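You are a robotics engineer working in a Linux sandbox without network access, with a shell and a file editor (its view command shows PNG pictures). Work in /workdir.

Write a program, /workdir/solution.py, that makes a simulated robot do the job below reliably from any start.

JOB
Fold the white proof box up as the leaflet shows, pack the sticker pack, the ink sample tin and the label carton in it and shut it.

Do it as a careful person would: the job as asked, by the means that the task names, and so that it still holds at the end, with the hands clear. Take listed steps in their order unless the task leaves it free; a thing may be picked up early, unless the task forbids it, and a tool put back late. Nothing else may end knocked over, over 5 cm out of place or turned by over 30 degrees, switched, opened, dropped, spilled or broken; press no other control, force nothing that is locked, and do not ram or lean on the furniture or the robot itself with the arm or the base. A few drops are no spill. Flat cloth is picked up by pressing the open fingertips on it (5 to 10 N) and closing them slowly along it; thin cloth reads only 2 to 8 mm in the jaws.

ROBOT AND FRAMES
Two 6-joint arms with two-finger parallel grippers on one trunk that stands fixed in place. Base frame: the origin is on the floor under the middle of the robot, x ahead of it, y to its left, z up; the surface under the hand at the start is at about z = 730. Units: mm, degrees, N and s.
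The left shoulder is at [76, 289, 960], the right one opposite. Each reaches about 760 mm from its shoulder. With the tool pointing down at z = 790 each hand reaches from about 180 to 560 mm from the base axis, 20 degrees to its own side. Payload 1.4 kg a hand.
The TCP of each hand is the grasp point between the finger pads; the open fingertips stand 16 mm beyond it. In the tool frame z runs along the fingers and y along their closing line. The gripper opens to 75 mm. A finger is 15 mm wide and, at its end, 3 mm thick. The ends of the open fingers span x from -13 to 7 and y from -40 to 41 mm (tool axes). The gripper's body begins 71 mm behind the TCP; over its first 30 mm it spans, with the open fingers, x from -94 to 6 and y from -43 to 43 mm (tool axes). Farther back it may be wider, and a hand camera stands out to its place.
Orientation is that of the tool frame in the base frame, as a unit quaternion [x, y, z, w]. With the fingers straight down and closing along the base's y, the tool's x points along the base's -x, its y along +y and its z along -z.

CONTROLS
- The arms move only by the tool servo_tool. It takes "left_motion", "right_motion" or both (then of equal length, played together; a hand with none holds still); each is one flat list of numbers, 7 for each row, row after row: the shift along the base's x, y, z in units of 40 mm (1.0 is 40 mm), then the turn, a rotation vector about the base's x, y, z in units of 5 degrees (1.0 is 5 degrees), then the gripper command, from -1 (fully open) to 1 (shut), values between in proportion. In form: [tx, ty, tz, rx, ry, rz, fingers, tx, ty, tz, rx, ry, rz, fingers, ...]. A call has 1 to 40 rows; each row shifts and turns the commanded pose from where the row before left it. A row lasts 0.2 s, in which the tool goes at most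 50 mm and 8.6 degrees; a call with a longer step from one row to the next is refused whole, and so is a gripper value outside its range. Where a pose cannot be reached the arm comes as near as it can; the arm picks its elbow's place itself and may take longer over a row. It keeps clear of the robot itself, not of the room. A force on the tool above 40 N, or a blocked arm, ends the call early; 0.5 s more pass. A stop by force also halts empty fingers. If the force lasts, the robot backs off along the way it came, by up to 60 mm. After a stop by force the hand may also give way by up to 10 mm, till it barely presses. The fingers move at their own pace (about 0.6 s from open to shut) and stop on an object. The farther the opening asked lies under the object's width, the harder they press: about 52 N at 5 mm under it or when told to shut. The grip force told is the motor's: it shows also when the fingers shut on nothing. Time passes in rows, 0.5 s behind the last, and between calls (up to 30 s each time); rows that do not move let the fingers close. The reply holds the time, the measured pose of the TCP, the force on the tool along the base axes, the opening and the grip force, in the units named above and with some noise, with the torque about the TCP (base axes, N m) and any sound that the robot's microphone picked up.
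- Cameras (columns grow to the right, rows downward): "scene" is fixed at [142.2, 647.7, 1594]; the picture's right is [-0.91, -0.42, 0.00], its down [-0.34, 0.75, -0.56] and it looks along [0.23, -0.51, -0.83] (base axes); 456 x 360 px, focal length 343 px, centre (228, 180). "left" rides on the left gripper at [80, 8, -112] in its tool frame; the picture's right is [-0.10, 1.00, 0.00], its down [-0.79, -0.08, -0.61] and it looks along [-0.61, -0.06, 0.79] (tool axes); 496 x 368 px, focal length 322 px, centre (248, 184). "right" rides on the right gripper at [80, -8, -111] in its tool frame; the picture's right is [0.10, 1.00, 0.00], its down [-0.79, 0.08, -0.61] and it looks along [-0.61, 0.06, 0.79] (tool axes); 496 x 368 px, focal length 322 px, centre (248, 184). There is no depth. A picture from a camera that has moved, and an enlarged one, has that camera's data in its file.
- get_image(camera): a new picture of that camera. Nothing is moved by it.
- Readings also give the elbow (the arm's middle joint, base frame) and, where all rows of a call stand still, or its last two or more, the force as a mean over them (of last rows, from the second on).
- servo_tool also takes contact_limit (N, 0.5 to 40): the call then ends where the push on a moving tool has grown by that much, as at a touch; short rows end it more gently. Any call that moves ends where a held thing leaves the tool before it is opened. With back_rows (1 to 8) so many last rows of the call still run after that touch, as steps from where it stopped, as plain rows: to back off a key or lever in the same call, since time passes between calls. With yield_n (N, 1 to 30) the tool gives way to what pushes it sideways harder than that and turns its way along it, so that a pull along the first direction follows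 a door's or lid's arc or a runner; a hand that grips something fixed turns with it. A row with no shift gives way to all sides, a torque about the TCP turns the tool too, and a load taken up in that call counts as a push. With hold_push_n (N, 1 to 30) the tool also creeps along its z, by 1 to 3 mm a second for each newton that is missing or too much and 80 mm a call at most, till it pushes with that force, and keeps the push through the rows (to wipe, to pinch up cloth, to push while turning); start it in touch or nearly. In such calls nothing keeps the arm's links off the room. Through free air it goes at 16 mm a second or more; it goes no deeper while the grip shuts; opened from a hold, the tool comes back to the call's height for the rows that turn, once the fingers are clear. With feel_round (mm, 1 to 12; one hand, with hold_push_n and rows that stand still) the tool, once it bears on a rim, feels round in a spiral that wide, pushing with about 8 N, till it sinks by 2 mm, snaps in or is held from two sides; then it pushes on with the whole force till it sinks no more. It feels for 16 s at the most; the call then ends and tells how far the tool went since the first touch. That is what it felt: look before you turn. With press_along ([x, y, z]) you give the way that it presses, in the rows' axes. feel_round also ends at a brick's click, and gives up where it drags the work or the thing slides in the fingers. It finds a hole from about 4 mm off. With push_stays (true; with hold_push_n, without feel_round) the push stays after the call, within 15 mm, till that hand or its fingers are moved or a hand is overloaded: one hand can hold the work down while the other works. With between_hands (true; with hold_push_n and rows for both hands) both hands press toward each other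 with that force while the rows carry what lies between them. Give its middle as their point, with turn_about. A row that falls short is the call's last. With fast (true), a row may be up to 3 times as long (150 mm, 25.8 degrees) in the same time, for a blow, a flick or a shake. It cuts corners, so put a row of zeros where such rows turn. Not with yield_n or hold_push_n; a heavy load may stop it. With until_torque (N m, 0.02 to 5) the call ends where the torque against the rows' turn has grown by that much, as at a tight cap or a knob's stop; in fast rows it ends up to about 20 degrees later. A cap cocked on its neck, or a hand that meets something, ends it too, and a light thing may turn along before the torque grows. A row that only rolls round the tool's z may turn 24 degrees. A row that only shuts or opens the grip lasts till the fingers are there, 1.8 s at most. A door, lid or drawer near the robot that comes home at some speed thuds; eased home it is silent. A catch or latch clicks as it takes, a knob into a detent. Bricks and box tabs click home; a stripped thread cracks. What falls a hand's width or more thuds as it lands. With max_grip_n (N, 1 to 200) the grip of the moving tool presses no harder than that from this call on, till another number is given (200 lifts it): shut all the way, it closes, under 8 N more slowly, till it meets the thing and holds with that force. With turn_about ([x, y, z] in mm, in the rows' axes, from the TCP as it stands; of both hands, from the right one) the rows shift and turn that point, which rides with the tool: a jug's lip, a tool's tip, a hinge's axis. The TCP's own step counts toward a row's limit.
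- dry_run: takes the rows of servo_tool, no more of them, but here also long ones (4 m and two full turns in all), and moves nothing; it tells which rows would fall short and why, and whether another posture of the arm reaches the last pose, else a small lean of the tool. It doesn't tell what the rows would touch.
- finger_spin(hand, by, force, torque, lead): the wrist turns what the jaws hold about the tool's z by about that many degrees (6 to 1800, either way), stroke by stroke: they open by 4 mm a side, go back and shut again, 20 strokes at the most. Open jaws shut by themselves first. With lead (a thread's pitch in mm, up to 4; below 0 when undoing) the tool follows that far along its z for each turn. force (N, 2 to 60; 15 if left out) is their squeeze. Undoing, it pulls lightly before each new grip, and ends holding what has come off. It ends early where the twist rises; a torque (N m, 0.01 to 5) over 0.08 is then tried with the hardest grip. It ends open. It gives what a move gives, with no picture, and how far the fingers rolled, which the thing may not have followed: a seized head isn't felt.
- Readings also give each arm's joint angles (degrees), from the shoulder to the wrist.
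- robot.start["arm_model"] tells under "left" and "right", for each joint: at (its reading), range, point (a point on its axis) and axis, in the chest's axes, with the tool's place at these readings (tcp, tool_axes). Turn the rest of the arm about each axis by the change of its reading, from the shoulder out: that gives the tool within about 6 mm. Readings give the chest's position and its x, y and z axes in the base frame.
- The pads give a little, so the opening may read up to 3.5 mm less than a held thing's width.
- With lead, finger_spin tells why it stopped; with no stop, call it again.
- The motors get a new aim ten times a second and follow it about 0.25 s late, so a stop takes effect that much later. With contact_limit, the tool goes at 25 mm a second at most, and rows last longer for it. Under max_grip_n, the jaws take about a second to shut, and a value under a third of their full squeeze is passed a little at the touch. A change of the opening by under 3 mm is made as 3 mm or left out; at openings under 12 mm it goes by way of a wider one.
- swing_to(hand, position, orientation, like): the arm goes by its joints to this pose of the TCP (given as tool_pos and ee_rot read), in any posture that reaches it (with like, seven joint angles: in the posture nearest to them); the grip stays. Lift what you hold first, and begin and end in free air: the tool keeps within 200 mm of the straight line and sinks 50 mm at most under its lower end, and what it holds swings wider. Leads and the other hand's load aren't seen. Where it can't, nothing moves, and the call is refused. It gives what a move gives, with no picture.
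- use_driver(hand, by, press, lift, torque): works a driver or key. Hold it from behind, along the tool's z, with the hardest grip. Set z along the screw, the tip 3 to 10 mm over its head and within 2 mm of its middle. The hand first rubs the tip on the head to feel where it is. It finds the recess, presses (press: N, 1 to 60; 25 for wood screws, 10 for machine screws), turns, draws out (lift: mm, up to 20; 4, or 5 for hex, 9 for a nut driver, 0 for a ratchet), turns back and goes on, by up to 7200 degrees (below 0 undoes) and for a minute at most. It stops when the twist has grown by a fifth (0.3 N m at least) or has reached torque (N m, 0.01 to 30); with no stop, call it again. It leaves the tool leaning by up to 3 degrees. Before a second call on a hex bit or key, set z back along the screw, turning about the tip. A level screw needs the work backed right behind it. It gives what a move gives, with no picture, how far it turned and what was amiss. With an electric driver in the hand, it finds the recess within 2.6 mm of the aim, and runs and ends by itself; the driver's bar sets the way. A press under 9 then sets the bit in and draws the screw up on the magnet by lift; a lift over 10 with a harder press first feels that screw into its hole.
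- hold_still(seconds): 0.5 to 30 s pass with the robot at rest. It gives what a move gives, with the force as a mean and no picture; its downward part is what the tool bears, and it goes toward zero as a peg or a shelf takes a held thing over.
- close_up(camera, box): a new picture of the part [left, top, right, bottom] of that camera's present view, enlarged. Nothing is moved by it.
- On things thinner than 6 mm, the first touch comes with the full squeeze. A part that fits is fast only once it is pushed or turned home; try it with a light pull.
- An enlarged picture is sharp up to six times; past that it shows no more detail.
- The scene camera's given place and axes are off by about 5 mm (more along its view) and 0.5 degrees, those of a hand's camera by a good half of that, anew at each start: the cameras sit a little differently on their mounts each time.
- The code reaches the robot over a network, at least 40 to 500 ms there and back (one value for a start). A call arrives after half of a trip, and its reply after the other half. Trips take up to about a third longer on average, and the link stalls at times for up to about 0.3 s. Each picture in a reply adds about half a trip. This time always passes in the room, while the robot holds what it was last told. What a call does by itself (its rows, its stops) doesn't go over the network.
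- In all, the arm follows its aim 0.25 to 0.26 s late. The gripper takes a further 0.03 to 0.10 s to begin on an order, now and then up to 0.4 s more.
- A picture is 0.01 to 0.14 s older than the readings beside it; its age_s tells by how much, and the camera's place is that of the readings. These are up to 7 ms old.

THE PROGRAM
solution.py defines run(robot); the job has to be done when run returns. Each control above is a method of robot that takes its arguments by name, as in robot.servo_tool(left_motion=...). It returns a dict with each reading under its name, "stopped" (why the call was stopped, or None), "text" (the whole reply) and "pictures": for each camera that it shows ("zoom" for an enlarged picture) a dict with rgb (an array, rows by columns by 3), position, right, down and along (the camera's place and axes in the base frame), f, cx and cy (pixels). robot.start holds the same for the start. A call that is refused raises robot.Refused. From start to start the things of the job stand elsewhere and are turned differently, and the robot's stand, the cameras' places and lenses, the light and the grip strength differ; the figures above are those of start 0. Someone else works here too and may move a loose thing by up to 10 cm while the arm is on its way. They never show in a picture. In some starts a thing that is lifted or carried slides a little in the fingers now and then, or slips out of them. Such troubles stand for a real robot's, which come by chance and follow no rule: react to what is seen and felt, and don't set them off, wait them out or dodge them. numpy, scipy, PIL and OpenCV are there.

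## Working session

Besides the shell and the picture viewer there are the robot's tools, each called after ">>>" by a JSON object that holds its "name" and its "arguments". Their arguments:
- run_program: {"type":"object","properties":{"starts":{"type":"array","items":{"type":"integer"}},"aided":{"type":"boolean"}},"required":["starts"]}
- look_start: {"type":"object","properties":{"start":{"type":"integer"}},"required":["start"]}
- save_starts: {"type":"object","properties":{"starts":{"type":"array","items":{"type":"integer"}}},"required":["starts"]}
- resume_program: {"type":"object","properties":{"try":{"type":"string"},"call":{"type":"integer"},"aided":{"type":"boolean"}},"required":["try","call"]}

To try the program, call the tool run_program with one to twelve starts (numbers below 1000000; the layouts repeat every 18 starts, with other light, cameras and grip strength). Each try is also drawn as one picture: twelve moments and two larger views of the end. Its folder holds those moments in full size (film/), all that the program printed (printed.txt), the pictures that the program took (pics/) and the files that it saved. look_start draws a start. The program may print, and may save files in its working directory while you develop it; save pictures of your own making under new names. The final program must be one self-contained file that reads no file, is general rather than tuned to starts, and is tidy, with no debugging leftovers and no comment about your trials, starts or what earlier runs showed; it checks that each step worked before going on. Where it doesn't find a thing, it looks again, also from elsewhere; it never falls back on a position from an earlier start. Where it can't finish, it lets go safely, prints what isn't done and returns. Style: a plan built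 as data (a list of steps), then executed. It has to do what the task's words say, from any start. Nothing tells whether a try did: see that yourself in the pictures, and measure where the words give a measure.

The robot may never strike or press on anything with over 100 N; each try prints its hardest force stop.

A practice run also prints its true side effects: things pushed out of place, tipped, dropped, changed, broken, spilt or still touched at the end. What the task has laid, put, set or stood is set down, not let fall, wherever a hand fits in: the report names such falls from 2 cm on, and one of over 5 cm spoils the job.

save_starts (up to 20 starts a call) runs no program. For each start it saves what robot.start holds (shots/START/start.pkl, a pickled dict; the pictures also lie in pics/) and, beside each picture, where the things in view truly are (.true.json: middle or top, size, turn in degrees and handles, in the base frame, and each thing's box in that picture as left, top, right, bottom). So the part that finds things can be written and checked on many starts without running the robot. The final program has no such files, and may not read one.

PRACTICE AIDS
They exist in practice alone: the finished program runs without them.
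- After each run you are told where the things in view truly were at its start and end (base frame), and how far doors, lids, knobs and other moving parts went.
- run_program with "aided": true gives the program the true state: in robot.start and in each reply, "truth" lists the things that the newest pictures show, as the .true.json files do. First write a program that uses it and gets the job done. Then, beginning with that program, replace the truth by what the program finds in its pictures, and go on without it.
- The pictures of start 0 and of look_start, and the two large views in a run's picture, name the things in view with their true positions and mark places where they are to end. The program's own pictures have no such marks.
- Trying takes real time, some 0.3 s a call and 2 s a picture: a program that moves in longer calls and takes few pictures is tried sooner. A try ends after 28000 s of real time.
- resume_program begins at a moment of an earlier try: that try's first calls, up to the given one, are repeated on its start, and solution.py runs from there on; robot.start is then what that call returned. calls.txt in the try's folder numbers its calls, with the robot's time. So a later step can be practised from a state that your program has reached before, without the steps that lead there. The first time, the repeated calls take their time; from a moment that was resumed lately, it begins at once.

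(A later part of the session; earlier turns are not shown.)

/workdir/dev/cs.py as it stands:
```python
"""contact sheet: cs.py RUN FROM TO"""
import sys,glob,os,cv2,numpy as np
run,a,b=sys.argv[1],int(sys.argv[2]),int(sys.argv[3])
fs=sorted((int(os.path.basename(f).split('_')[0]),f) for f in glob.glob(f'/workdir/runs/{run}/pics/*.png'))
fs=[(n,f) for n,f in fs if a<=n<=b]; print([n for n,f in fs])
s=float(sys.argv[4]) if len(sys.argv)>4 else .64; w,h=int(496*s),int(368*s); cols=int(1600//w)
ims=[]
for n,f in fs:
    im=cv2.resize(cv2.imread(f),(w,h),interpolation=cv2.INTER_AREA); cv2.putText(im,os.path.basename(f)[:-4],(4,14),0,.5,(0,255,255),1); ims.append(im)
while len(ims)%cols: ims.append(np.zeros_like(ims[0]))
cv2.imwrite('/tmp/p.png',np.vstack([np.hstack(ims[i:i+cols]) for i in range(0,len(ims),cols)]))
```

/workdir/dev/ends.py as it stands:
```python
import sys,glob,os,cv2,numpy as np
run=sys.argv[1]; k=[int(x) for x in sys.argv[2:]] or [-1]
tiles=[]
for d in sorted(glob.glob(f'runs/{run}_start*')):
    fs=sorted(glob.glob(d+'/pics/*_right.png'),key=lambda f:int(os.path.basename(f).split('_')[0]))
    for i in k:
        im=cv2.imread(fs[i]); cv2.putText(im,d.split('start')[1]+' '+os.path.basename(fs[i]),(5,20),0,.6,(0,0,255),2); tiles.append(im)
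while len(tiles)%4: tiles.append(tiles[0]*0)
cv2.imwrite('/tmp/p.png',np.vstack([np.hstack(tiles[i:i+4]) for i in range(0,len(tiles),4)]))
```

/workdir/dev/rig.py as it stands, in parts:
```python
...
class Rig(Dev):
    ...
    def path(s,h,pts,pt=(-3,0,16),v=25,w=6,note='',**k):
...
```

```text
truly, at the start (base frame, mm): white proof box middle [410.0, 108.0, 731.0], turned -23.0 degrees; sticker pack middle [542.0, -231.0, 749.0], turned 101.0 degrees; white proof box inside top [411.0, 110.0, 733.0], turned -23.0 degrees; ink sample tin middle [454.0, -239.0, 753.0], turned 98.0 degrees; label carton middle [366.0, -262.0, 752.0], turned 94.0 degrees; white proof box left front ear middle [259.0, 51.0, 731.0], turned to -0.0 degrees (shut 90.0, open 0.0); white proof box front wall middle [366.0, 6.0, 731.0], turned to -0.0 degrees (shut 90.0, open 0.0); white proof box wall top middle [355.0, -21.0, 731.0], turned to -0.0 degrees (shut 90.0, open 0.0); white proof box left side middle [303.0, 154.0, 731.0], turned to 0.0 degrees (shut 90.0, open 0.0); white proof box inner wall middle [344.0, -46.0, 731.0], turned to -0.0 degrees (shut 90.0, open 0.0); white proof box right front ear middle [473.0, -41.0, 731.0], turned to -0.0 degrees (shut 90.0, open 0.0); proofs board middle [450.0, -245.0, 737.0], turned 98.0 degrees; white proof box right side middle [517.0, 62.0, 731.0], turned to 0.0 degrees (shut 90.0, open 0.0); white proof box left back ear middle [347.0, 256.0, 731.0], turned to 0.0 degrees (shut 90.0, open 0.0); white proof box back wall middle [454.0, 211.0, 731.0], turned to -0.0 degrees (shut 90.0, open 0.0); white proof box right back ear middle [561.0, 164.0, 731.0], turned to 0.0 degrees (shut 90.0, open 0.0)
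truly, at the end (base frame, mm): white proof box middle [380.0, 104.0, 731.0], turned 16.0 degrees; sticker pack middle [378.0, 74.0, 743.0], turned 17.0 degrees; white proof box inside top [380.0, 106.0, 733.0], turned 16.0 degrees; ink sample tin middle [417.0, 147.0, 747.0], turned 27.0 degrees; proofs board middle [450.0, -245.0, 737.0], turned 98.0 degrees; white proof box back wall middle [356.0, 188.0, 757.0], turned to 87.6 degrees (shut 90.0, open 0.0); white proof box right back ear middle [418.0, 202.0, 757.0], turned to 89.5 degrees (shut 90.0, open 0.0); white proof box left back ear middle [296.0, 166.0, 757.0], turned to 90.6 degrees (shut 90.0, open 0.0); white proof box left front ear middle [344.0, 7.0, 757.0], turned to 89.6 degrees (shut 90.0, open 0.0); white proof box wall top middle [404.0, 24.0, 782.0], turned to 86.7 degrees (shut 90.0, open 0.0); white proof box lid middle [379.0, 111.0, 780.0], turned to 93.3 degrees (shut 90.0, open 0.0); white proof box front wall middle [405.0, 21.0, 757.0], turned to 89.4 degrees (shut 90.0, open 0.0); white proof box inner wall middle [403.0, 28.0, 757.0], turned to 92.5 degrees (shut 90.0, open 0.0); white proof box right lid wing middle [462.0, 132.0, 761.0], turned to 93.1 degrees (shut 90.0, open 0.0); white proof box right side middle [468.0, 130.0, 757.0], turned to 89.6 degrees (shut 90.0, open 0.0); white proof box left side middle [292.0, 79.0, 757.0], turned to 89.7 degrees (shut 90.0, open 0.0)
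truly, parts that move: white proof box left front ear turns from 90 (shut) to 0 (open) degrees: -0 at the start, -14.9 to 151.1 on the way, 89.6 at the end; white proof box front wall turns from 90 (shut) to 0 (open) degrees: -0 at the start, -4.3 to 93.5 on the way, 89.4 at the end; white proof box wall top turns from 90 (shut) to 0 (open) degrees: -0 at the start, -0.4 to 88.2 on the way, 86.7 at the end; white proof box left side turns from 90 (shut) to 0 (open) degrees: 0 at the start, 0 to 140.7 on the way, 89.7 at the end; white proof box inner wall turns from 90 (shut) to 0 (open) degrees: -0 at the start, -0 to 126.5 on the way, 92.5 at the end; white proof box right front ear turns from 90 (shut) to 0 (open) degrees: -0 at the start, -27 to 150.1 on the way, 89.6 at the end; white proof box right side turns from 90 (shut) to 0 (open) degrees: 0 at the start, 0 to 147.3 on the way, 89.6 at the end; white proof box left back ear turns from 90 (shut) to 0 (open) degrees: 0 at the start, -12.7 to 157.3 on the way, 90.6 at the end
Done: find the blank and map the table
Done: stand the right side up
Done: stand the left side up
Done: turn the four ears in
Done: roll the front wall over the ears and lock it
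Done: fold the left wing of the lid
Done: fold the right wing of the lid
Done: fold the flap of the lid
Done: see that both wings still stand
Done: raise the back wall and the lid
Done: pack the three items
Done: shut the lid and tuck its flap in

start 216: the program ran to its end; ended at 2020 s after 1043 calls; force stops 0; side effects: none; picture: runs/117_start216/film.png
truly, at the start (base frame, mm): white proof box middle [344.0, 166.0, 731.0], turned 32.0 degrees; sticker pack middle [461.0, -77.0, 749.0], turned -172.0 degrees; white proof box inside top [343.0, 167.0, 733.0], turned 32.0 degrees; ink sample tin middle [464.0, -165.0, 753.0], turned -175.0 degrees; label carton middle [480.0, -254.0, 752.0], turned -179.0 degrees; white proof box left side middle [245.0, 104.0, 731.0], turned to 0.0 degrees (shut 90.0, open 0.0); white proof box front wall middle [403.0, 71.0, 731.0], turned to -0.0 degrees (shut 90.0, open 0.0); white proof box left front ear middle [305.0, 9.0, 731.0], turned to -0.0 degrees (shut 90.0, open 0.0); white proof box wall top middle [418.0, 47.0, 731.0], turned to -0.0 degrees (shut 90.0, open 0.0); white proof box back wall middle [285.0, 260.0, 731.0], turned to -0.0 degrees (shut 90.0, open 0.0); white proof box left back ear middle [186.0, 198.0, 731.0], turned to 0.0 degrees (shut 90.0, open 0.0); white proof box inner wall middle [433.0, 23.0, 731.0], turned to -0.0 degrees (shut 90.0, open 0.0); white proof box right side middle [443.0, 228.0, 731.0], turned to -0.0 degrees (shut 90.0, open 0.0); white proof box right front ear middle [502.0, 132.0, 731.0], turned to -0.0 degrees (shut 90.0, open 0.0); white proof box right back ear middle [384.0, 322.0, 731.0], turned to 0.0 degrees (shut 90.0, open 0.0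); proofs board middle [469.0, -170.0, 737.0], turned -175.0 degrees
truly, at the end (base frame, mm): white proof box middle [397.0, 84.0, 731.0], turned 7.0 degrees; sticker pack middle [385.0, 51.0, 743.0], turned -172.0 degrees; white proof box inside top [397.0, 86.0, 733.0], turned 7.0 degrees; ink sample tin middle [442.0, 121.0, 747.0], turned 149.0 degrees; label carton middle [360.0, 111.0, 746.0], turned -173.0 degrees; proofs board middle [469.0, -170.0, 737.0], turned -175.0 degrees; white proof box left back ear middle [324.0, 159.0, 757.0], turned to 89.6 degrees (shut 90.0, open 0.0); white proof box back wall middle [386.0, 170.0, 757.0], turned to 90.0 degrees (shut 90.0, open 0.0); white proof box left front ear middle [345.0, -6.0, 757.0], turned to 89.6 degrees (shut 90.0, open 0.0); white proof box right back ear middle [450.0, 175.0, 757.0], turned to 89.6 degrees (shut 90.0, open 0.0); white proof box wall top middle [407.0, 2.0, 782.0], turned to 84.0 degrees (shut 90.0, open 0.0); white proof box front wall middle [407.0, -2.0, 757.0], turned to 89.5 degrees (shut 90.0, open 0.0); white proof box inner wall middle [407.0, 5.0, 758.0], turned to 95.1 degrees (shut 90.0, open 0.0); white proof box lid middle [396.0, 89.0, 779.0], turned to 91.9 degrees (shut 90.0, open 0.0); white proof box left lid wing middle [312.0, 76.0, 759.0], turned to 94.4 degrees (shut 90.0, open 0.0); white proof box left side middle [306.0, 73.0, 757.0], turned to 89.4 degrees (shut 90.0, open 0.0)
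truly, parts that move: white proof box left side turns from 90 (shut) to 0 (open) degrees: 0 at the start, 0 to 138.2 on the way, 89.4 at the end; white proof box front wall turns from 90 (shut) to 0 (open) degrees: -0 at the start, -0.7 to 91 on the way, 89.5 at the end; white proof box left front ear turns from 90 (shut) to 0 (open) degrees: -0 at the start, -5.4 to 151.2 on the way, 89.6 at the end; white proof box wall top turns from 90 (shut) to 0 (open) degrees: -0 at the start, -0.4 to 85.7 on the way, 84 at the end; white proof box back wall turns from 90 (shut) to 0 (open) degrees: -0 at the start, -1.4 to 90.8 on the way, 90 at the end; white proof box left back ear turns from 90 (shut) to 0 (open) degrees: 0 at the start, -5.5 to 157.2 on the way, 89.6 at the end; white proof box inner wall turns from 90 (shut) to 0 (open) degrees: -0 at the start, -0 to 126.6 on the way, 95.1 at the end; white proof box right side turns from 90 (shut) to 0 (open) degrees: -0 at the start, -0 to 147.8 on the way, 89.4 at the end
Done: find the blank and map the table
Done: stand the right side up
Done: stand the left side up
Done: turn the four ears in
Done: roll the front wall over the ears and lock it
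Done: fold the left wing of the lid
Done: fold the right wing of the lid
Done: fold the flap of the lid
Done: see that both wings still stand
Done: raise the back wall and the lid
Done: pack the three items
Done: shut the lid and tuck its flap in

start 217: the program ran to its end; ended at 2974 s after 1315 calls; force stops 4, the hardest at 40 N; side effects: none; picture: runs/117_start217/film.png
truly, at the start (base frame, mm): white proof box middle [367.0, 178.0, 731.0], turned -17.0 degrees; sticker pack middle [481.0, -272.0, 749.0], turned 86.0 degrees; white proof box inside top [368.0, 180.0, 733.0], turned -17.0 degrees; ink sample tin middle [394.0, -257.0, 753.0], turned 83.0 degrees; label carton middle [304.0, -255.0, 752.0], turned 79.0 degrees; white proof box left front ear middle [223.0, 104.0, 731.0], turned to -0.0 degrees (shut 90.0, open 0.0); white proof box wall top middle [327.0, 44.0, 731.0], turned to -0.0 degrees (shut 90.0, open 0.0); white proof box front wall middle [335.0, 71.0, 731.0], turned to -0.0 degrees (shut 90.0, open 0.0); white proof box inner wall middle [319.0, 17.0, 731.0], turned to -0.0 degrees (shut 90.0, open 0.0); white proof box left side middle [255.0, 211.0, 731.0], turned to 0.0 degrees (shut 90.0, open 0.0); proofs board middle [389.0, -261.0, 737.0], turned 83.0 degrees; white proof box right front ear middle [446.0, 37.0, 731.0], turned to -0.0 degrees (shut 90.0, open 0.0); white proof box right side middle [479.0, 145.0, 731.0], turned to 0.0 degrees (shut 90.0, open 0.0); white proof box left back ear middle [287.0, 318.0, 731.0], turned to 0.0 degrees (shut 90.0, open 0.0); white proof box back wall middle [399.0, 285.0, 731.0], turned to -0.0 degrees (shut 90.0, open 0.0); white proof box right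 back ear middle [511.0, 251.0, 731.0], turned to 0.0 degrees (shut 90.0, open 0.0)
truly, at the end (base frame, mm): white proof box middle [397.0, 90.0, 731.0], turned 0.0 degrees; sticker pack middle [381.0, 62.0, 743.0], turned -1.0 degrees; white proof box inside top [397.0, 92.0, 733.0], turned 0.0 degrees; ink sample tin middle [442.0, 120.0, 747.0], turned 10.0 degrees; proofs board middle [389.0, -261.0, 737.0], turned 83.0 degrees; white proof box left back ear middle [334.0, 172.0, 757.0], turned to 92.4 degrees (shut 90.0, open 0.0); white proof box back wall middle [397.0, 177.0, 757.0], turned to 89.1 degrees (shut 90.0, open 0.0); white proof box wall top middle [396.0, 6.0, 782.0], turned to 83.2 degrees (shut 90.0, open 0.0); white proof box left front ear middle [334.0, 7.0, 757.0], turned to 89.6 degrees (shut 90.0, open 0.0); white proof box right back ear middle [461.0, 172.0, 757.0], turned to 90.7 degrees (shut 90.0, open 0.0); white proof box front wall middle [396.0, 3.0, 757.0], turned to 89.5 degrees (shut 90.0, open 0.0); white proof box inner wall middle [396.0, 10.0, 758.0], turned to 95.9 degrees (shut 90.0, open 0.0); white proof box left lid wing middle [312.0, 94.0, 759.0], turned to 95.8 degrees (shut 90.0, open 0.0); white proof box lid middle [397.0, 96.0, 778.0], turned to 93.1 degrees (shut 90.0, open 0.0); white proof box left side middle [305.0, 91.0, 757.0], turned to 89.6 degrees (shut 90.0, open 0.0)
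truly, parts that move: white proof box left front ear turns from 90 (shut) to 0 (open) degrees: -0 at the start, -5.4 to 151.1 on the way, 89.6 at the end; white proof box wall top turns from 90 (shut) to 0 (open) degrees: -0 at the start, -0.4 to 83.5 on the way, 83.2 at the end; white proof box front wall turns from 90 (shut) to 0 (open) degrees: -0 at the start, -3.7 to 103 on the way, 89.5 at the end; white proof box inner wall turns from 90 (shut) to 0 (open) degrees: -0 at the start, -0 to 126 on the way, 95.9 at the end; white proof box left side turns from 90 (shut) to 0 (open) degrees: 0 at the start, 0 to 136.3 on the way, 89.6 at the end; white proof box right front ear turns from 90 (shut) to 0 (open) degrees: -0 at the start, -6.9 to 151 on the way, 89.6 at the end; white proof box right side turns from 90 (shut) to 0 (open) degrees: 0 at the start, 0 to 137.9 on the way, 89.5 at the end; white proof box left back ear turns from 90 (shut) to 0 (open) degrees: 0 at the start, -5.4 to 157.7 on the way, 92.4 at the end
Done: find the blank and map the table
Done: stand the right side up
Done: stand the left side up
Done: turn the four ears in
Done: roll the front wall over the ears and lock it
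Done: fold the left wing of the lid
Done: fold the right wing of the lid
Done: fold the flap of the lid
Done: see that both wings still stand
Done: raise the back wall and the lid
Done: pack the three items
Done: shut the lid and tuck its flap in

start 218: the program ran to its end; ended at 2570 s after 1307 calls; force stops 0; side effects: none; picture: runs/117_start218/film.png
truly, at the start (base frame, mm): white proof box middle [322.0, 91.0, 731.0], turned -19.0 degrees; sticker pack middle [495.0, -217.0, 749.0], turned 105.0 degrees; white proof box inside top [323.0, 93.0, 733.0], turned -19.0 degrees; ink sample tin middle [408.0, -229.0, 753.0], turned 102.0 degrees; label carton middle [322.0, -256.0, 752.0], turned 98.0 degrees; proofs board middle [404.0, -235.0, 737.0], turned 102.0 degrees; white proof box front wall middle [285.0, -14.0, 731.0], turned to -0.0 degrees (shut 90.0, open 0.0); white proof box wall top middle [276.0, -41.0, 731.0], turned to -0.0 degrees (shut 90.0, open 0.0); white proof box left side middle [212.0, 130.0, 731.0], turned to 0.0 degrees (shut 90.0, open 0.0); white proof box left front ear middle [175.0, 24.0, 731.0], turned to -0.0 degrees (shut 90.0, open 0.0); white proof box inner wall middle [266.0, -67.0, 731.0], turned to -0.0 degrees (shut 90.0, open 0.0); white proof box right side middle [432.0, 52.0, 731.0], turned to 0.0 degrees (shut 90.0, open 0.0); white proof box right front ear middle [395.0, -54.0, 731.0], turned to -0.0 degrees (shut 90.0, open 0.0); white proof box back wall middle [360.0, 197.0, 731.0], turned to -0.0 degrees (shut 90.0, open 0.0); white proof box left back ear middle [250.0, 235.0, 731.0], turned to 0.0 degrees (shut 90.0, open 0.0); white proof box right back ear middle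 [469.0, 157.0, 731.0], turned to 0.0 degrees (shut 90.0, open 0.0)
truly, at the end (base frame, mm): white proof box middle [375.0, 81.0, 731.0], turned 7.0 degrees; sticker pack middle [366.0, 51.0, 743.0], turned 8.0 degrees; white proof box inside top [375.0, 83.0, 733.0], turned 7.0 degrees; proofs board middle [404.0, -235.0, 737.0], turned 102.0 degrees; white proof box back wall middle [365.0, 168.0, 757.0], turned to 88.5 degrees (shut 90.0, open 0.0); white proof box left back ear middle [302.0, 155.0, 757.0], turned to 91.5 degrees (shut 90.0, open 0.0); white proof box right back ear middle [428.0, 171.0, 757.0], turned to 91.6 degrees (shut 90.0, open 0.0); white proof box left front ear middle [324.0, -9.0, 757.0], turned to 89.6 degrees (shut 90.0, open 0.0); white proof box wall top middle [386.0, -1.0, 782.0], turned to 80.4 degrees (shut 90.0, open 0.0); white proof box front wall middle [386.0, -5.0, 757.0], turned to 89.5 degrees (shut 90.0, open 0.0); white proof box inner wall middle [385.0, 2.0, 758.0], turned to 98.7 degrees (shut 90.0, open 0.0); white proof box lid middle [375.0, 88.0, 778.0], turned to 93.8 degrees (shut 90.0, open 0.0); white proof box left lid wing middle [288.0, 74.0, 759.0], turned to 89.0 degrees (shut 90.0, open 0.0); white proof box left side middle [284.0, 70.0, 757.0], turned to 89.6 degrees (shut 90.0, open 0.0); white proof box right lid wing middle [460.0, 96.0, 759.0], turned to 94.9 degrees (shut 90.0, open 0.0); white proof box right side middle [466.0, 93.0, 757.0], turned to 89.6 degrees (shut 90.0, open 0.0)
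truly, parts that move: white proof box front wall turns from 90 (shut) to 0 (open) degrees: -0 at the start, -0.2 to 97.2 on the way, 89.5 at the end; white proof box wall top turns from 90 (shut) to 0 (open) degrees: -0 at the start, -0.3 to 80.6 on the way, 80.4 at the end; white proof box left side turns from 90 (shut) to 0 (open) degrees: 0 at the start, 0 to 133.3 on the way, 89.6 at the end; white proof box left front ear turns from 90 (shut) to 0 (open) degrees: -0 at the start, -0.5 to 151.8 on the way, 89.6 at the end; white proof box inner wall turns from 90 (shut) to 0 (open) degrees: -0 at the start, -0 to 124 on the way, 98.7 at the end; white proof box right side turns from 90 (shut) to 0 (open) degrees: 0 at the start, 0 to 141.7 on the way, 89.6 at the end; white proof box right front ear turns from 90 (shut) to 0 (open) degrees: -0 at the start, -11.7 to 150.9 on the way, 89.6 at the end; white proof box back wall turns from 90 (shut) to 0 (open) degrees: -0 at the start, -1.6 to 90.9 on the way, 88.5 at the end
Done: find the blank and map the table
Done: stand the right side up
Done: stand the left side up
Done: turn the four ears in
Done: roll the front wall over the ears and lock it
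Done: fold the left wing of the lid
Done: fold the right wing of the lid
Done: fold the flap of the lid
Done: see that both wings still stand
Done: raise the back wall and the lid
Done: pack the three items
Done: shut the lid and tuck its flap in

start 219: the program ran to its end; ended at 2222 s after 1115 calls; force stops 0; side effects: none; picture: runs/117_start219/film.png
truly, at the start (base frame, mm): white proof box middle [504.0, 132.0, 731.0], turned -34.0 degrees; sticker pack middle [485.0, -334.0, 749.0], turned -37.0 degrees; white proof box inside top [505.0, 133.0, 733.0], turned -34.0 degrees; ink sample tin middle [546.0, -270.0, 753.0], turned -40.0 degrees; label carton middle [597.0, -196.0, 752.0], turned -44.0 degrees; white proof box left front ear middle [345.0, 103.0, 731.0], turned to -0.0 degrees (shut 90.0, open 0.0); white proof box inner wall middle [411.0, -8.0, 731.0], turned to 0.0 degrees (shut 90.0, open 0.0); white proof box wall top middle [426.0, 15.0, 731.0], turned to -0.0 degrees (shut 90.0, open 0.0); white proof box front wall middle [442.0, 38.0, 731.0], turned to -0.0 degrees (shut 90.0, open 0.0); proofs board middle [545.0, -263.0, 737.0], turned -40.0 degrees; white proof box left side middle [407.0, 196.0, 731.0], turned to 0.0 degrees (shut 90.0, open 0.0); white proof box right front ear middle [539.0, -27.0, 731.0], turned to -0.0 degrees (shut 90.0, open 0.0); white proof box left back ear middle [469.0, 289.0, 731.0], turned to 0.0 degrees (shut 90.0, open 0.0); white proof box right side middle [601.0, 67.0, 731.0], turned to 0.0 degrees (shut 90.0, open 0.0); white proof box back wall middle [566.0, 225.0, 731.0], turned to -0.0 degrees (shut 90.0, open 0.0)
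truly, at the end (base frame, mm): white proof box middle [445.0, 40.0, 731.0], turned 8.0 degrees; white proof box inside top [445.0, 41.0, 733.0], turned 8.0 degrees; ink sample tin middle [491.0, 77.0, 747.0], turned -13.0 degrees; label carton middle [413.0, 71.0, 746.0], turned 8.0 degrees; proofs board middle [545.0, -263.0, 737.0], turned -40.0 degrees; white proof box wall top middle [456.0, -43.0, 782.0], turned to 89.0 degrees (shut 90.0, open 0.0); white proof box front wall middle [457.0, -47.0, 757.0], turned to 89.4 degrees (shut 90.0, open 0.0); white proof box inner wall middle [456.0, -39.0, 757.0], turned to 90.2 degrees (shut 90.0, open 0.0); white proof box lid flap middle [455.0, -35.0, 761.0], turned to 87.2 degrees (shut 90.0, open 0.0); white proof box left back ear middle [371.0, 113.0, 757.0], turned to 90.8 degrees (shut 90.0, open 0.0); white proof box left side middle [354.0, 27.0, 757.0], turned to 89.6 degrees (shut 90.0, open 0.0); white proof box left lid wing middle [360.0, 32.0, 762.0], turned to 95.9 degrees (shut 90.0, open 0.0); white proof box back wall middle [433.0, 126.0, 757.0], turned to 87.6 degrees (shut 90.0, open 0.0); white proof box right back ear middle [497.0, 130.0, 757.0], turned to 90.8 degrees (shut 90.0, open 0.0); white proof box lid middle [444.0, 47.0, 781.0], turned to 92.4 degrees (shut 90.0, open 0.0)
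truly, parts that move: white proof box left front ear turns from 90 (shut) to 0 (open) degrees: -0 at the start, -13.6 to 151.1 on the way, 89.6 at the end; white proof box inner wall turns from 90 (shut) to 0 (open) degrees: 0 at the start, 0 to 127.6 on the way, 90.2 at the end; white proof box wall top turns from 90 (shut) to 0 (open) degrees: -0 at the start, -0.4 to 90.6 on the way, 89 at the end; white proof box front wall turns from 90 (shut) to 0 (open) degrees: -0 at the start, -1.7 to 90.6 on the way, 89.4 at the end; white proof box left side turns from 90 (shut) to 0 (open) degrees: 0 at the start, 0 to 141.1 on the way, 89.6 at the end; white proof box right front ear turns from 90 (shut) to 0 (open) degrees: -0 at the start, -26.8 to 147.6 on the way, 89.6 at the end; white proof box left back ear turns from 90 (shut) to 0 (open) degrees: 0 at the start, -13.5 to 157.1 on the way, 90.8 at the end; white proof box right side turns from 90 (shut) to 0 (open) degrees: 0 at the start, 0 to 147.2 on the way, 89.6 at the end
Done: find the blank and map the table
Done: stand the right side up
Done: stand the left side up
Done: turn the four ears in
Done: roll the front wall over the ears and lock it
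Done: fold the left wing of the lid
Done: fold the right wing of the lid
Done: fold the flap of the lid
Done: see that both wings still stand
Done: raise the back wall and the lid
Done: pack the three items
Done: shut the lid and tuck its flap in

start 220: the program ran to its end; ended at 2606 s after 1475 calls; force stops 3, the hardest at 40 N; side effects: none; picture: runs/117_start220/film.png
truly, at the start (base frame, mm): white proof box middle [451.0, 147.0, 731.0], turned -10.0 degrees; sticker pack middle [724.0, -247.0, 749.0], turned 71.0 degrees; white proof box inside top [451.0, 149.0, 733.0], turned -10.0 degrees; ink sample tin middle [645.0, -210.0, 753.0], turned 68.0 degrees; label carton middle [558.0, -185.0, 752.0], turned 64.0 degrees; white proof box left side middle [336.0, 167.0, 731.0], turned to 0.0 degrees (shut 90.0, open 0.0); white proof box left back ear middle [355.0, 277.0, 731.0], turned to 0.0 degrees (shut 90.0, open 0.0); white proof box left front ear middle [317.0, 56.0, 731.0], turned to -0.0 degrees (shut 90.0, open 0.0); white proof box back wall middle [470.0, 257.0, 731.0], turned to -0.0 degrees (shut 90.0, open 0.0); white proof box front wall middle [432.0, 37.0, 731.0], turned to -0.0 degrees (shut 90.0, open 0.0); white proof box wall top middle [427.0, 9.0, 731.0], turned to -0.0 degrees (shut 90.0, open 0.0); white proof box inner wall middle [422.0, -19.0, 731.0], turned to -0.0 degrees (shut 90.0, open 0.0); white proof box right side middle [566.0, 127.0, 731.0], turned to 0.0 degrees (shut 90.0, open 0.0); white proof box left lid wing middle [384.0, 384.0, 731.0], turned to 0.0 degrees (shut 90.0, open 0.0); white proof box lid middle [489.0, 362.0, 731.0], turned to 0.0 degrees (shut 90.0, open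 0.0); white proof box right back ear middle [585.0, 236.0, 731.0], turned to 0.0 degrees (shut 90.0, open 0.0)
truly, at the end (base frame, mm): white proof box middle [375.0, 224.0, 732.0], turned 6.0 degrees; sticker pack middle [724.0, -247.0, 749.0], turned 71.0 degrees; white proof box inside top [375.0, 226.0, 733.0], turned 6.0 degrees; ink sample tin middle [645.0, -210.0, 753.0], turned 68.0 degrees; label carton middle [558.0, -185.0, 752.0], turned 64.0 degrees; white proof box left lid wing middle [245.0, 433.0, 732.0], turned to 0.2 degrees (shut 90.0, open 0.0); white proof box lid middle [351.0, 441.0, 731.0], turned to 0.0 degrees (shut 90.0, open 0.0); white proof box lid flap middle [340.0, 543.0, 732.0], turned to 0.0 degrees (shut 90.0, open 0.0); white proof box left back ear middle [292.0, 299.0, 765.0], turned to 89.9 degrees (shut 90.0, open 0.0); white proof box back wall middle [363.0, 336.0, 732.0], turned to -0.0 degrees (shut 90.0, open 0.0); white proof box right lid wing middle [457.0, 456.0, 732.0], turned to 0.2 degrees (shut 90.0, open 0.0); white proof box right back ear middle [435.0, 313.0, 762.0], turned to 93.1 degrees (shut 90.0, open 0.0); white proof box left side middle [275.0, 214.0, 755.0], turned to 68.4 degrees (shut 90.0, open 0.0); white proof box right side middle [471.0, 235.0, 756.0], turned to 78.0 degrees (shut 90.0, open 0.0); white proof box left front ear middle [311.0, 134.0, 766.0], turned to 90.6 degrees (shut 90.0, open 0.0); white proof box inner wall middle [386.0, 124.0, 801.0], turned to 51.0 degrees (shut 90.0, open 0.0)
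truly, parts that move: white proof box left side turns from 90 (shut) to 0 (open) degrees: 0 at the start, 0 to 140.7 on the way, 68.4 at the end; white proof box left back ear turns from 90 (shut) to 0 (open) degrees: 0 at the start, -12.7 to 157.1 on the way, 89.9 at the end; white proof box left front ear turns from 90 (shut) to 0 (open) degrees: -0 at the start, -12.7 to 151.4 on the way, 90.6 at the end; white proof box back wall turns from 90 (shut) to 0 (open) degrees: -0 at the start, -1.4 to 0.1 on the way, -0 at the end; white proof box front wall turns from 90 (shut) to 0 (open) degrees: -0 at the start, -0.2 to 101.4 on the way, 58.3 at the end; white proof box wall top turns from 90 (shut) to 0 (open) degrees: -0 at the start, -0.2 to 31.7 on the way, 14.7 at the end; white proof box inner wall turns from 90 (shut) to 0 (open) degrees: -0 at the start, -0 to 90.3 on the way, 51 at the end; white proof box right side turns from 90 (shut) to 0 (open) degrees: 0 at the start, 0 to 142.3 on the way, 78 at the end
Done: find the blank and map the table
Done: stand the right side up
Done: stand the left side up
Done: turn the four ears in
Once more, since the tabs do not click home
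Once more, since the tabs do not click home
Once more, since the tabs do not click home
Stopped, since the tabs do not click home. Not done: roll the front wall over the ears and lock it; fold the left wing of the lid; fold the right wing of the lid; fold the flap of the lid; see that both wings still stand; raise the back wall and the lid; pack the three items; shut the lid and tuck its flap in

start 221: the program ran to its end; ended at 1944 s after 1048 calls; force stops 0; side effects: none; picture: runs/117_start221/film.png
truly, at the start (base frame, mm): white proof box middle [410.0, 108.0, 731.0], turned -23.0 degrees; sticker pack middle [542.0, -231.0, 749.0], turned 101.0 degrees; white proof box inside top [411.0, 110.0, 733.0], turned -23.0 degrees; ink sample tin middle [454.0, -239.0, 753.0], turned 98.0 degrees; label carton middle [366.0, -262.0, 752.0], turned 94.0 degrees; white proof box left side middle [303.0, 154.0, 731.0], turned to 0.0 degrees (shut 90.0, open 0.0); white proof box left front ear middle [259.0, 51.0, 731.0], turned to -0.0 degrees (shut 90.0, open 0.0); white proof box front wall middle [366.0, 6.0, 731.0], turned to -0.0 degrees (shut 90.0, open 0.0); white proof box wall top middle [355.0, -21.0, 731.0], turned to -0.0 degrees (shut 90.0, open 0.0); white proof box inner wall middle [344.0, -46.0, 731.0], turned to -0.0 degrees (shut 90.0, open 0.0); proofs board middle [450.0, -245.0, 737.0], turned 98.0 degrees; white proof box left back ear middle [347.0, 256.0, 731.0], turned to 0.0 degrees (shut 90.0, open 0.0); white proof box back wall middle [454.0, 211.0, 731.0], turned to -0.0 degrees (shut 90.0, open 0.0); white proof box right side middle [517.0, 62.0, 731.0], turned to 0.0 degrees (shut 90.0, open 0.0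); white proof box right front ear middle [473.0, -41.0, 731.0], turned to -0.0 degrees (shut 90.0, open 0.0); white proof box right back ear middle [561.0, 164.0, 731.0], turned to 0.0 degrees (shut 90.0, open 0.0)
truly, at the end (base frame, mm): white proof box middle [397.0, 112.0, 731.0], turned 16.0 degrees; sticker pack middle [392.0, 79.0, 743.0], turned 18.0 degrees; white proof box inside top [397.0, 113.0, 733.0], turned 16.0 degrees; ink sample tin middle [433.0, 152.0, 747.0], turned 26.0 degrees; proofs board middle [450.0, -245.0, 737.0], turned 98.0 degrees; white proof box back wall middle [374.0, 196.0, 757.0], turned to 88.2 degrees (shut 90.0, open 0.0); white proof box left back ear middle [313.0, 175.0, 757.0], turned to 89.5 degrees (shut 90.0, open 0.0); white proof box right back ear middle [436.0, 208.0, 756.0], turned to 92.3 degrees (shut 90.0, open 0.0); white proof box left front ear middle [360.0, 15.0, 757.0], turned to 89.6 degrees (shut 90.0, open 0.0); white proof box lid middle [396.0, 118.0, 778.0], turned to 94.1 degrees (shut 90.0, open 0.0); white proof box wall top middle [420.0, 31.0, 782.0], turned to 88.8 degrees (shut 90.0, open 0.0); white proof box front wall middle [421.0, 28.0, 757.0], turned to 89.4 degrees (shut 90.0, open 0.0); white proof box right lid wing middle [478.0, 139.0, 759.0], turned to 95.1 degrees (shut 90.0, open 0.0); white proof box left side middle [309.0, 87.0, 757.0], turned to 89.6 degrees (shut 90.0, open 0.0); white proof box inner wall middle [419.0, 35.0, 757.0], turned to 90.4 degrees (shut 90.0, open 0.0); white proof box right side middle [485.0, 136.0, 757.0], turned to 91.5 degrees (shut 90.0, open 0.0)
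truly, parts that move: white proof box left side turns from 90 (shut) to 0 (open) degrees: 0 at the start, 0 to 141.2 on the way, 89.6 at the end; white proof box left front ear turns from 90 (shut) to 0 (open) degrees: -0 at the start, -13.8 to 151.4 on the way, 89.6 at the end; white proof box front wall turns from 90 (shut) to 0 (open) degrees: -0 at the start, -2 to 92.8 on the way, 89.4 at the end; white proof box wall top turns from 90 (shut) to 0 (open) degrees: -0 at the start, -0.4 to 90.4 on the way, 88.8 at the end; white proof box inner wall turns from 90 (shut) to 0 (open) degrees: -0 at the start, -0 to 123.9 on the way, 90.4 at the end; white proof box left back ear turns from 90 (shut) to 0 (open) degrees: 0 at the start, -13.8 to 157.2 on the way, 89.5 at the end; white proof box back wall turns from 90 (shut) to 0 (open) degrees: -0 at the start, -1.6 to 90.6 on the way, 88.2 at the end; white proof box right side turns from 90 (shut) to 0 (open) degrees: 0 at the start, 0 to 147.9 on the way, 91.5 at the end
Done: find the blank and map the table
Done: stand the right side up
Done: stand the left side up
Done: turn the four ears in
Done: roll the front wall over the ears and lock it
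Done: fold the left wing of the lid
Done: fold the right wing of the lid
Done: fold the flap of the lid
Done: see that both wings still stand
Done: raise the back wall and the lid
Done: pack the three items
Done: shut the lid and tuck its flap in
```

```bash
cd /workdir; python3 dev/ends.py 117 -1; python3 -c "
import cv2; im=cv2.imread('/tmp/p.png'); cv2.imwrite('/tmp/e1.png',cv2.resize(im,None,fx=.75,fy=.75,interpolation=cv2.INTER_AREA))"; python3 dev/ends.py 117 -4; python3 -c "
import cv2; im=cv2.imread('/tmp/p.png'); cv2.imwrite('/tmp/e2.png',cv2.resize(im,None,fx=.6,fy=.6,interpolation=cv2.INTER_AREA))"; ls runs/117_start220/pics/*.png | xargs -n1 basename | sort -n | tail -75 | sed 's/.png//' | tr '\n' ' '; echo; cat /tmp/mix_?.txt | wc -l;  grep -c 'press_lid' /tmp/mix_?.txt; grep -v press_lid /tmp/mix_?.txt | cut -c1-900
```

```text
183_left 200_left 204_left 221_left 225_left 240_left 244_left 253_left 268_left 272_left 285_left 289_left 309_left 313_left 331_left 336_left 350_left 354_left 368_left 372_left 376_left 381_left 389_left 410_left 414_left 437_left 442_left 467_left 471_left 492_left 496_left 513_left 517_left 555_left 559_left 632_left 636_left 645_left 703_left 707_left 763_left 767_left 773_left 777_left 788_left 844_left 848_left 909_left 913_left 975_left 979_left 1044_left 1048_left 1054_left 1058_left 1066_left 1122_left 1126_left 1182_left 1186_left 1244_left 1248_left 1306_left 1310_left 1315_left 1319_left 1328_left 1382_left 1386_left 1435_left 1439_left 1488_left 1492_left 1544_left 1548_left 
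63
/tmp/mix_a.txt:29
/tmp/mix_b.txt:30
/tmp/mix_a.txt:seed 22 box [461. 137.   3.] board [ 504. -265.] Once more, since there is no place on the table where the hands reach the box
/tmp/mix_a.txt:Once more, since there is no place on the table where the hands reach the box
/tmp/mix_a.txt:Once more, since there is no place on the table where the hands reach the box
/tmp/mix_a.txt:5 edge327 s>l440,140,3 ratchet52 ratchet52 Trouble('there is no place on the table where the hands reach the box')['self.bring(*strokes[stage:1 + int(rest > 48) + int(rest > 67)])', "raise Trouble('there is no place on the table where the hands reach the box')"] 48s
```

View /tmp/e1.png

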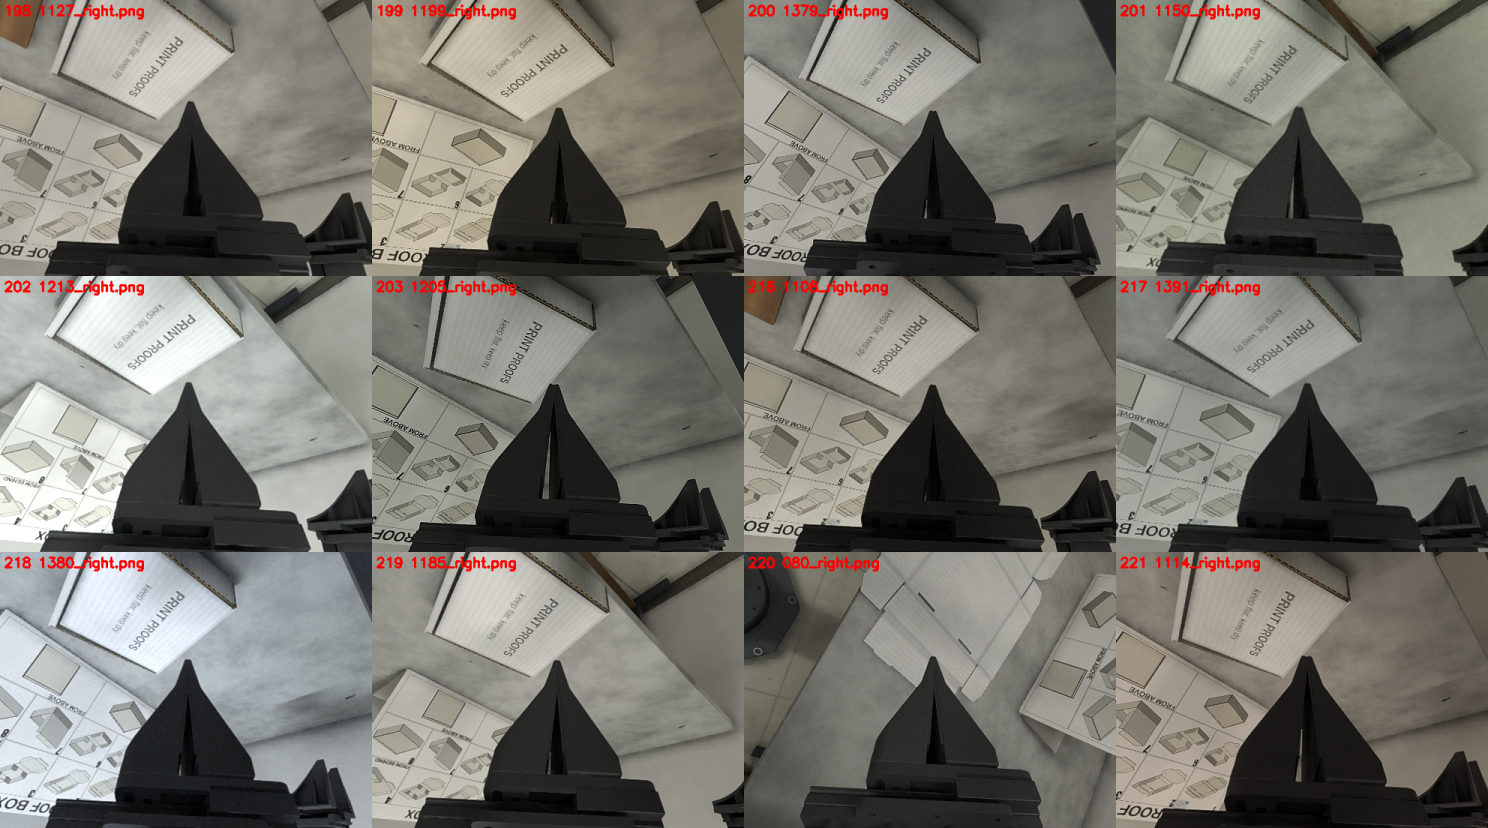

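View /tmp/e2.png

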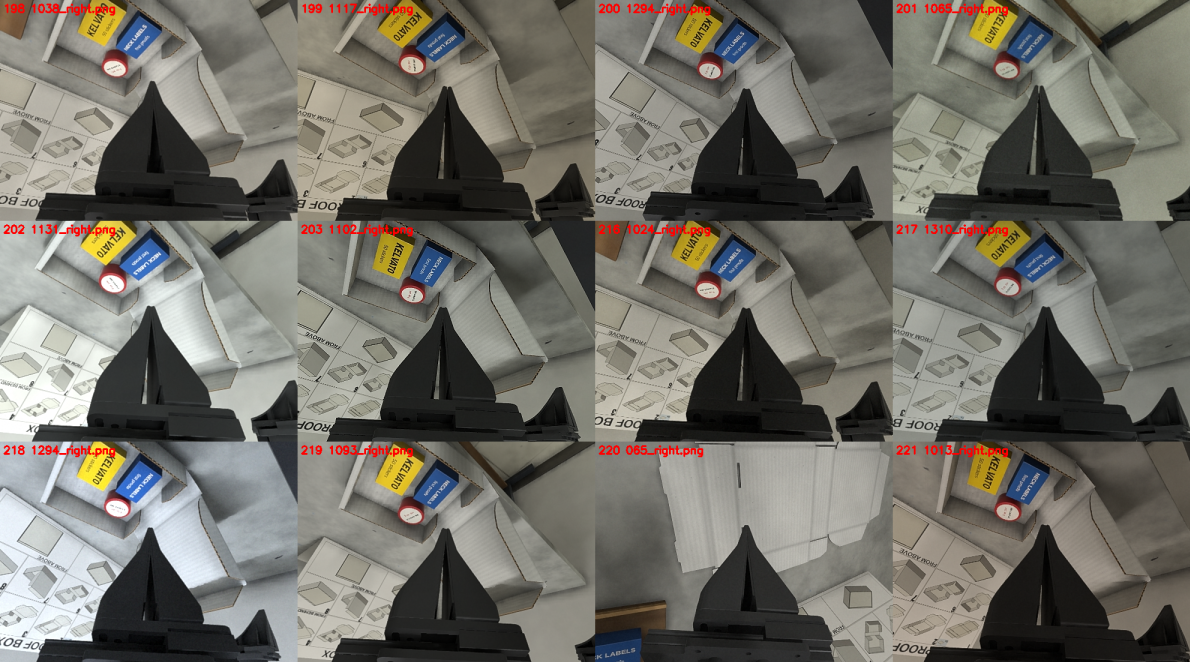

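```bash
cd /workdir; python3 dev/cs.py 117_start220 492 850 .8
```

```text
[492, 496, 513, 517, 555, 559, 632, 636, 645, 703, 707, 763, 767, 773, 777, 788, 844, 848]
```

View /tmp/p.png

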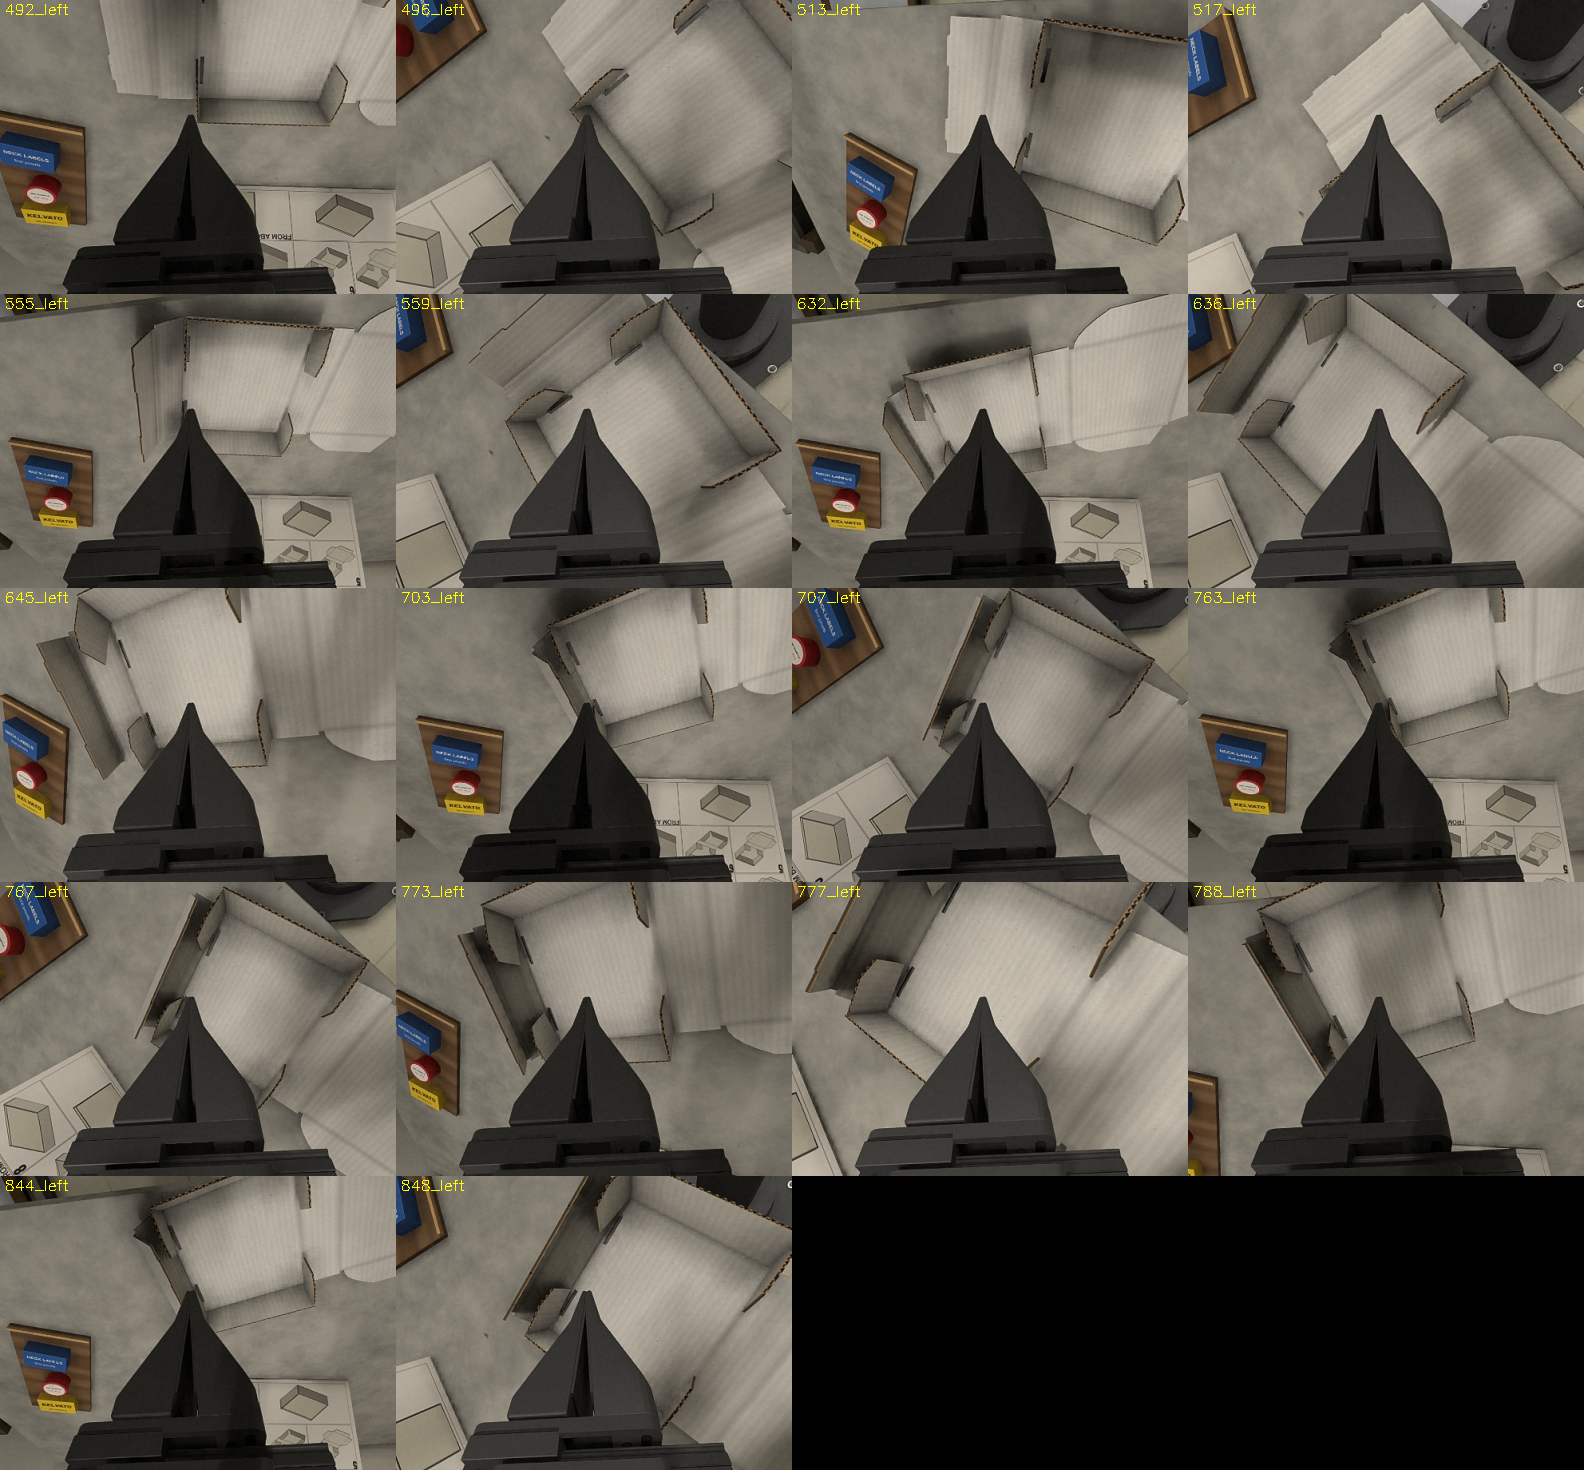

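```bash
cd /workdir; python3 - <<'E'
import glob,os
for d in sorted(glob.glob('runs/11[67]_start*')):
    fs=sorted((int(os.path.basename(f).split('_')[0]),os.path.basename(f).split('_')[1][0]) for f in glob.glob(d+'/pics/*.png'))
    L=[n for n,c in fs if c=='l' and n>150]
    gaps=[(a,b-a) for a,b in zip(L,L[1:]) if b-a>28]
    R=[n for n,c in fs if c=='r' and n>150]
    print(d[5:],gaps,'right pics',len(R))
E
cat dev/drive.py 2>/dev/null | head -5; ls dev; cat build.py
```

```text
116_start186 [(514, 36), (555, 43), (598, 30)] right pics 21
116_start187 [(533, 34), (571, 56), (627, 32)] right pics 24
116_start188 [(484, 37), (526, 34), (564, 64)] right pics 21
116_start189 [(539, 39), (582, 56), (638, 35)] right pics 21
116_start190 [(500, 34), (538, 60), (598, 32)] right pics 21
116_start191 [(457, 34), (495, 47), (542, 128), (674, 44), (718, 101), (823, 34), (857, 32)] right pics 27
116_start192 [(482, 35), (529, 53)] right pics 21
116_start193 [(547, 34), (585, 57), (646, 56), (702, 32)] right pics 21
116_start194 [(557, 33), (594, 56)] right pics 24
116_start195 [(658, 37), (699, 57), (760, 62), (822, 34)] right pics 21
116_start196 [(515, 37), (565, 60), (625, 31)] right pics 21
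116_start197 [(556, 39), (599, 65), (677, 44)] right pics 27
117_start198 [(473, 35), (512, 63), (575, 32)] right pics 21
117_start199 [(530, 42), (584, 55), (639, 53)] right pics 21
117_start200 [(553, 36), (593, 56), (649, 121), (774, 42), (816, 37)] right pics 21
117_start201 [(532, 36), (583, 47)] right pics 21
117_start202 [(594, 36), (634, 58)] right pics 25
117_start203 [(515, 33), (552, 50), (602, 33)] right pics 21
117_start216 [(453, 37), (504, 51), (555, 40)] right pics 21
117_start217 [(668, 36), (708, 60), (772, 48), (820, 36)] right pics 21
117_start218 [(646, 44), (694, 60), (758, 58), (816, 75)] right pics 21
117_start219 [(524, 36), (573, 45)] right pics 21
117_start220 [(517, 38), (559, 73), (645, 58), (707, 56), (788, 56), (848, 61), (913, 62), (979, 65), (1066, 56), (1126, 56), (1186, 58), (1248, 58), (1328, 54), (1386, 49), (1439, 49), (1492, 52)] right pics 0
117_start221 [(471, 33), (508, 54), (562, 29)] right pics 21
8_lid_090.txt
8_lid_with_stand.txt
__pycache__
an.py
base.py
built
cal.pkl
cal2.pkl
calfit.py
calrun.py
collfit.py
collfit2.py
collfit3.py
collfit4.py
collfit5.py
core.py
cs.py
devjob.py
ed.py
ends.py
f.sh
h.sh
harness.py
kin.py
l.sh
lib.py
maps.py
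mix.py
mock.py
off.py
offline.py
old
ops.py
pics.py
rat.py
rig.py
s.sh
show.py
stat.py
states
t.sh
tail.sh
v.sh
vis.py
x_all.py
x_all2.py
x_all3.py
x_coll.py
x_draw.py
x_flex.py
x_front.py
x_lid.py
x_rat.py
x_shut.py
x_shut2.py
x_sides.py
x_survey.py
"""build.py            -> solution.py, self-contained
   build.py FILE       -> development stub that runs FILE's go(j, tap) on a snapshot of the sources"""
import glob,sys,os
code='\n\n'.join(open(f).read() for f in sorted(glob.glob('/workdir/src/[0-9]*.py')))
if len(sys.argv)==1:
    open('/workdir/solution.py','w').write(code)
else:
    os.makedirs('/workdir/dev/built',exist_ok=True)
    path='/workdir/dev/built/prog_%03d.py'%len(glob.glob('/workdir/dev/built/prog_*.py')); open(path,'w').write(code)
    open('/workdir/solution.py','w').write(f"import sys; sys.path.insert(0,'/workdir/dev')\nfrom harness import *\nP=load('{path}')\nfrom prog import *\n"+open(sys.argv[1]).read())
```

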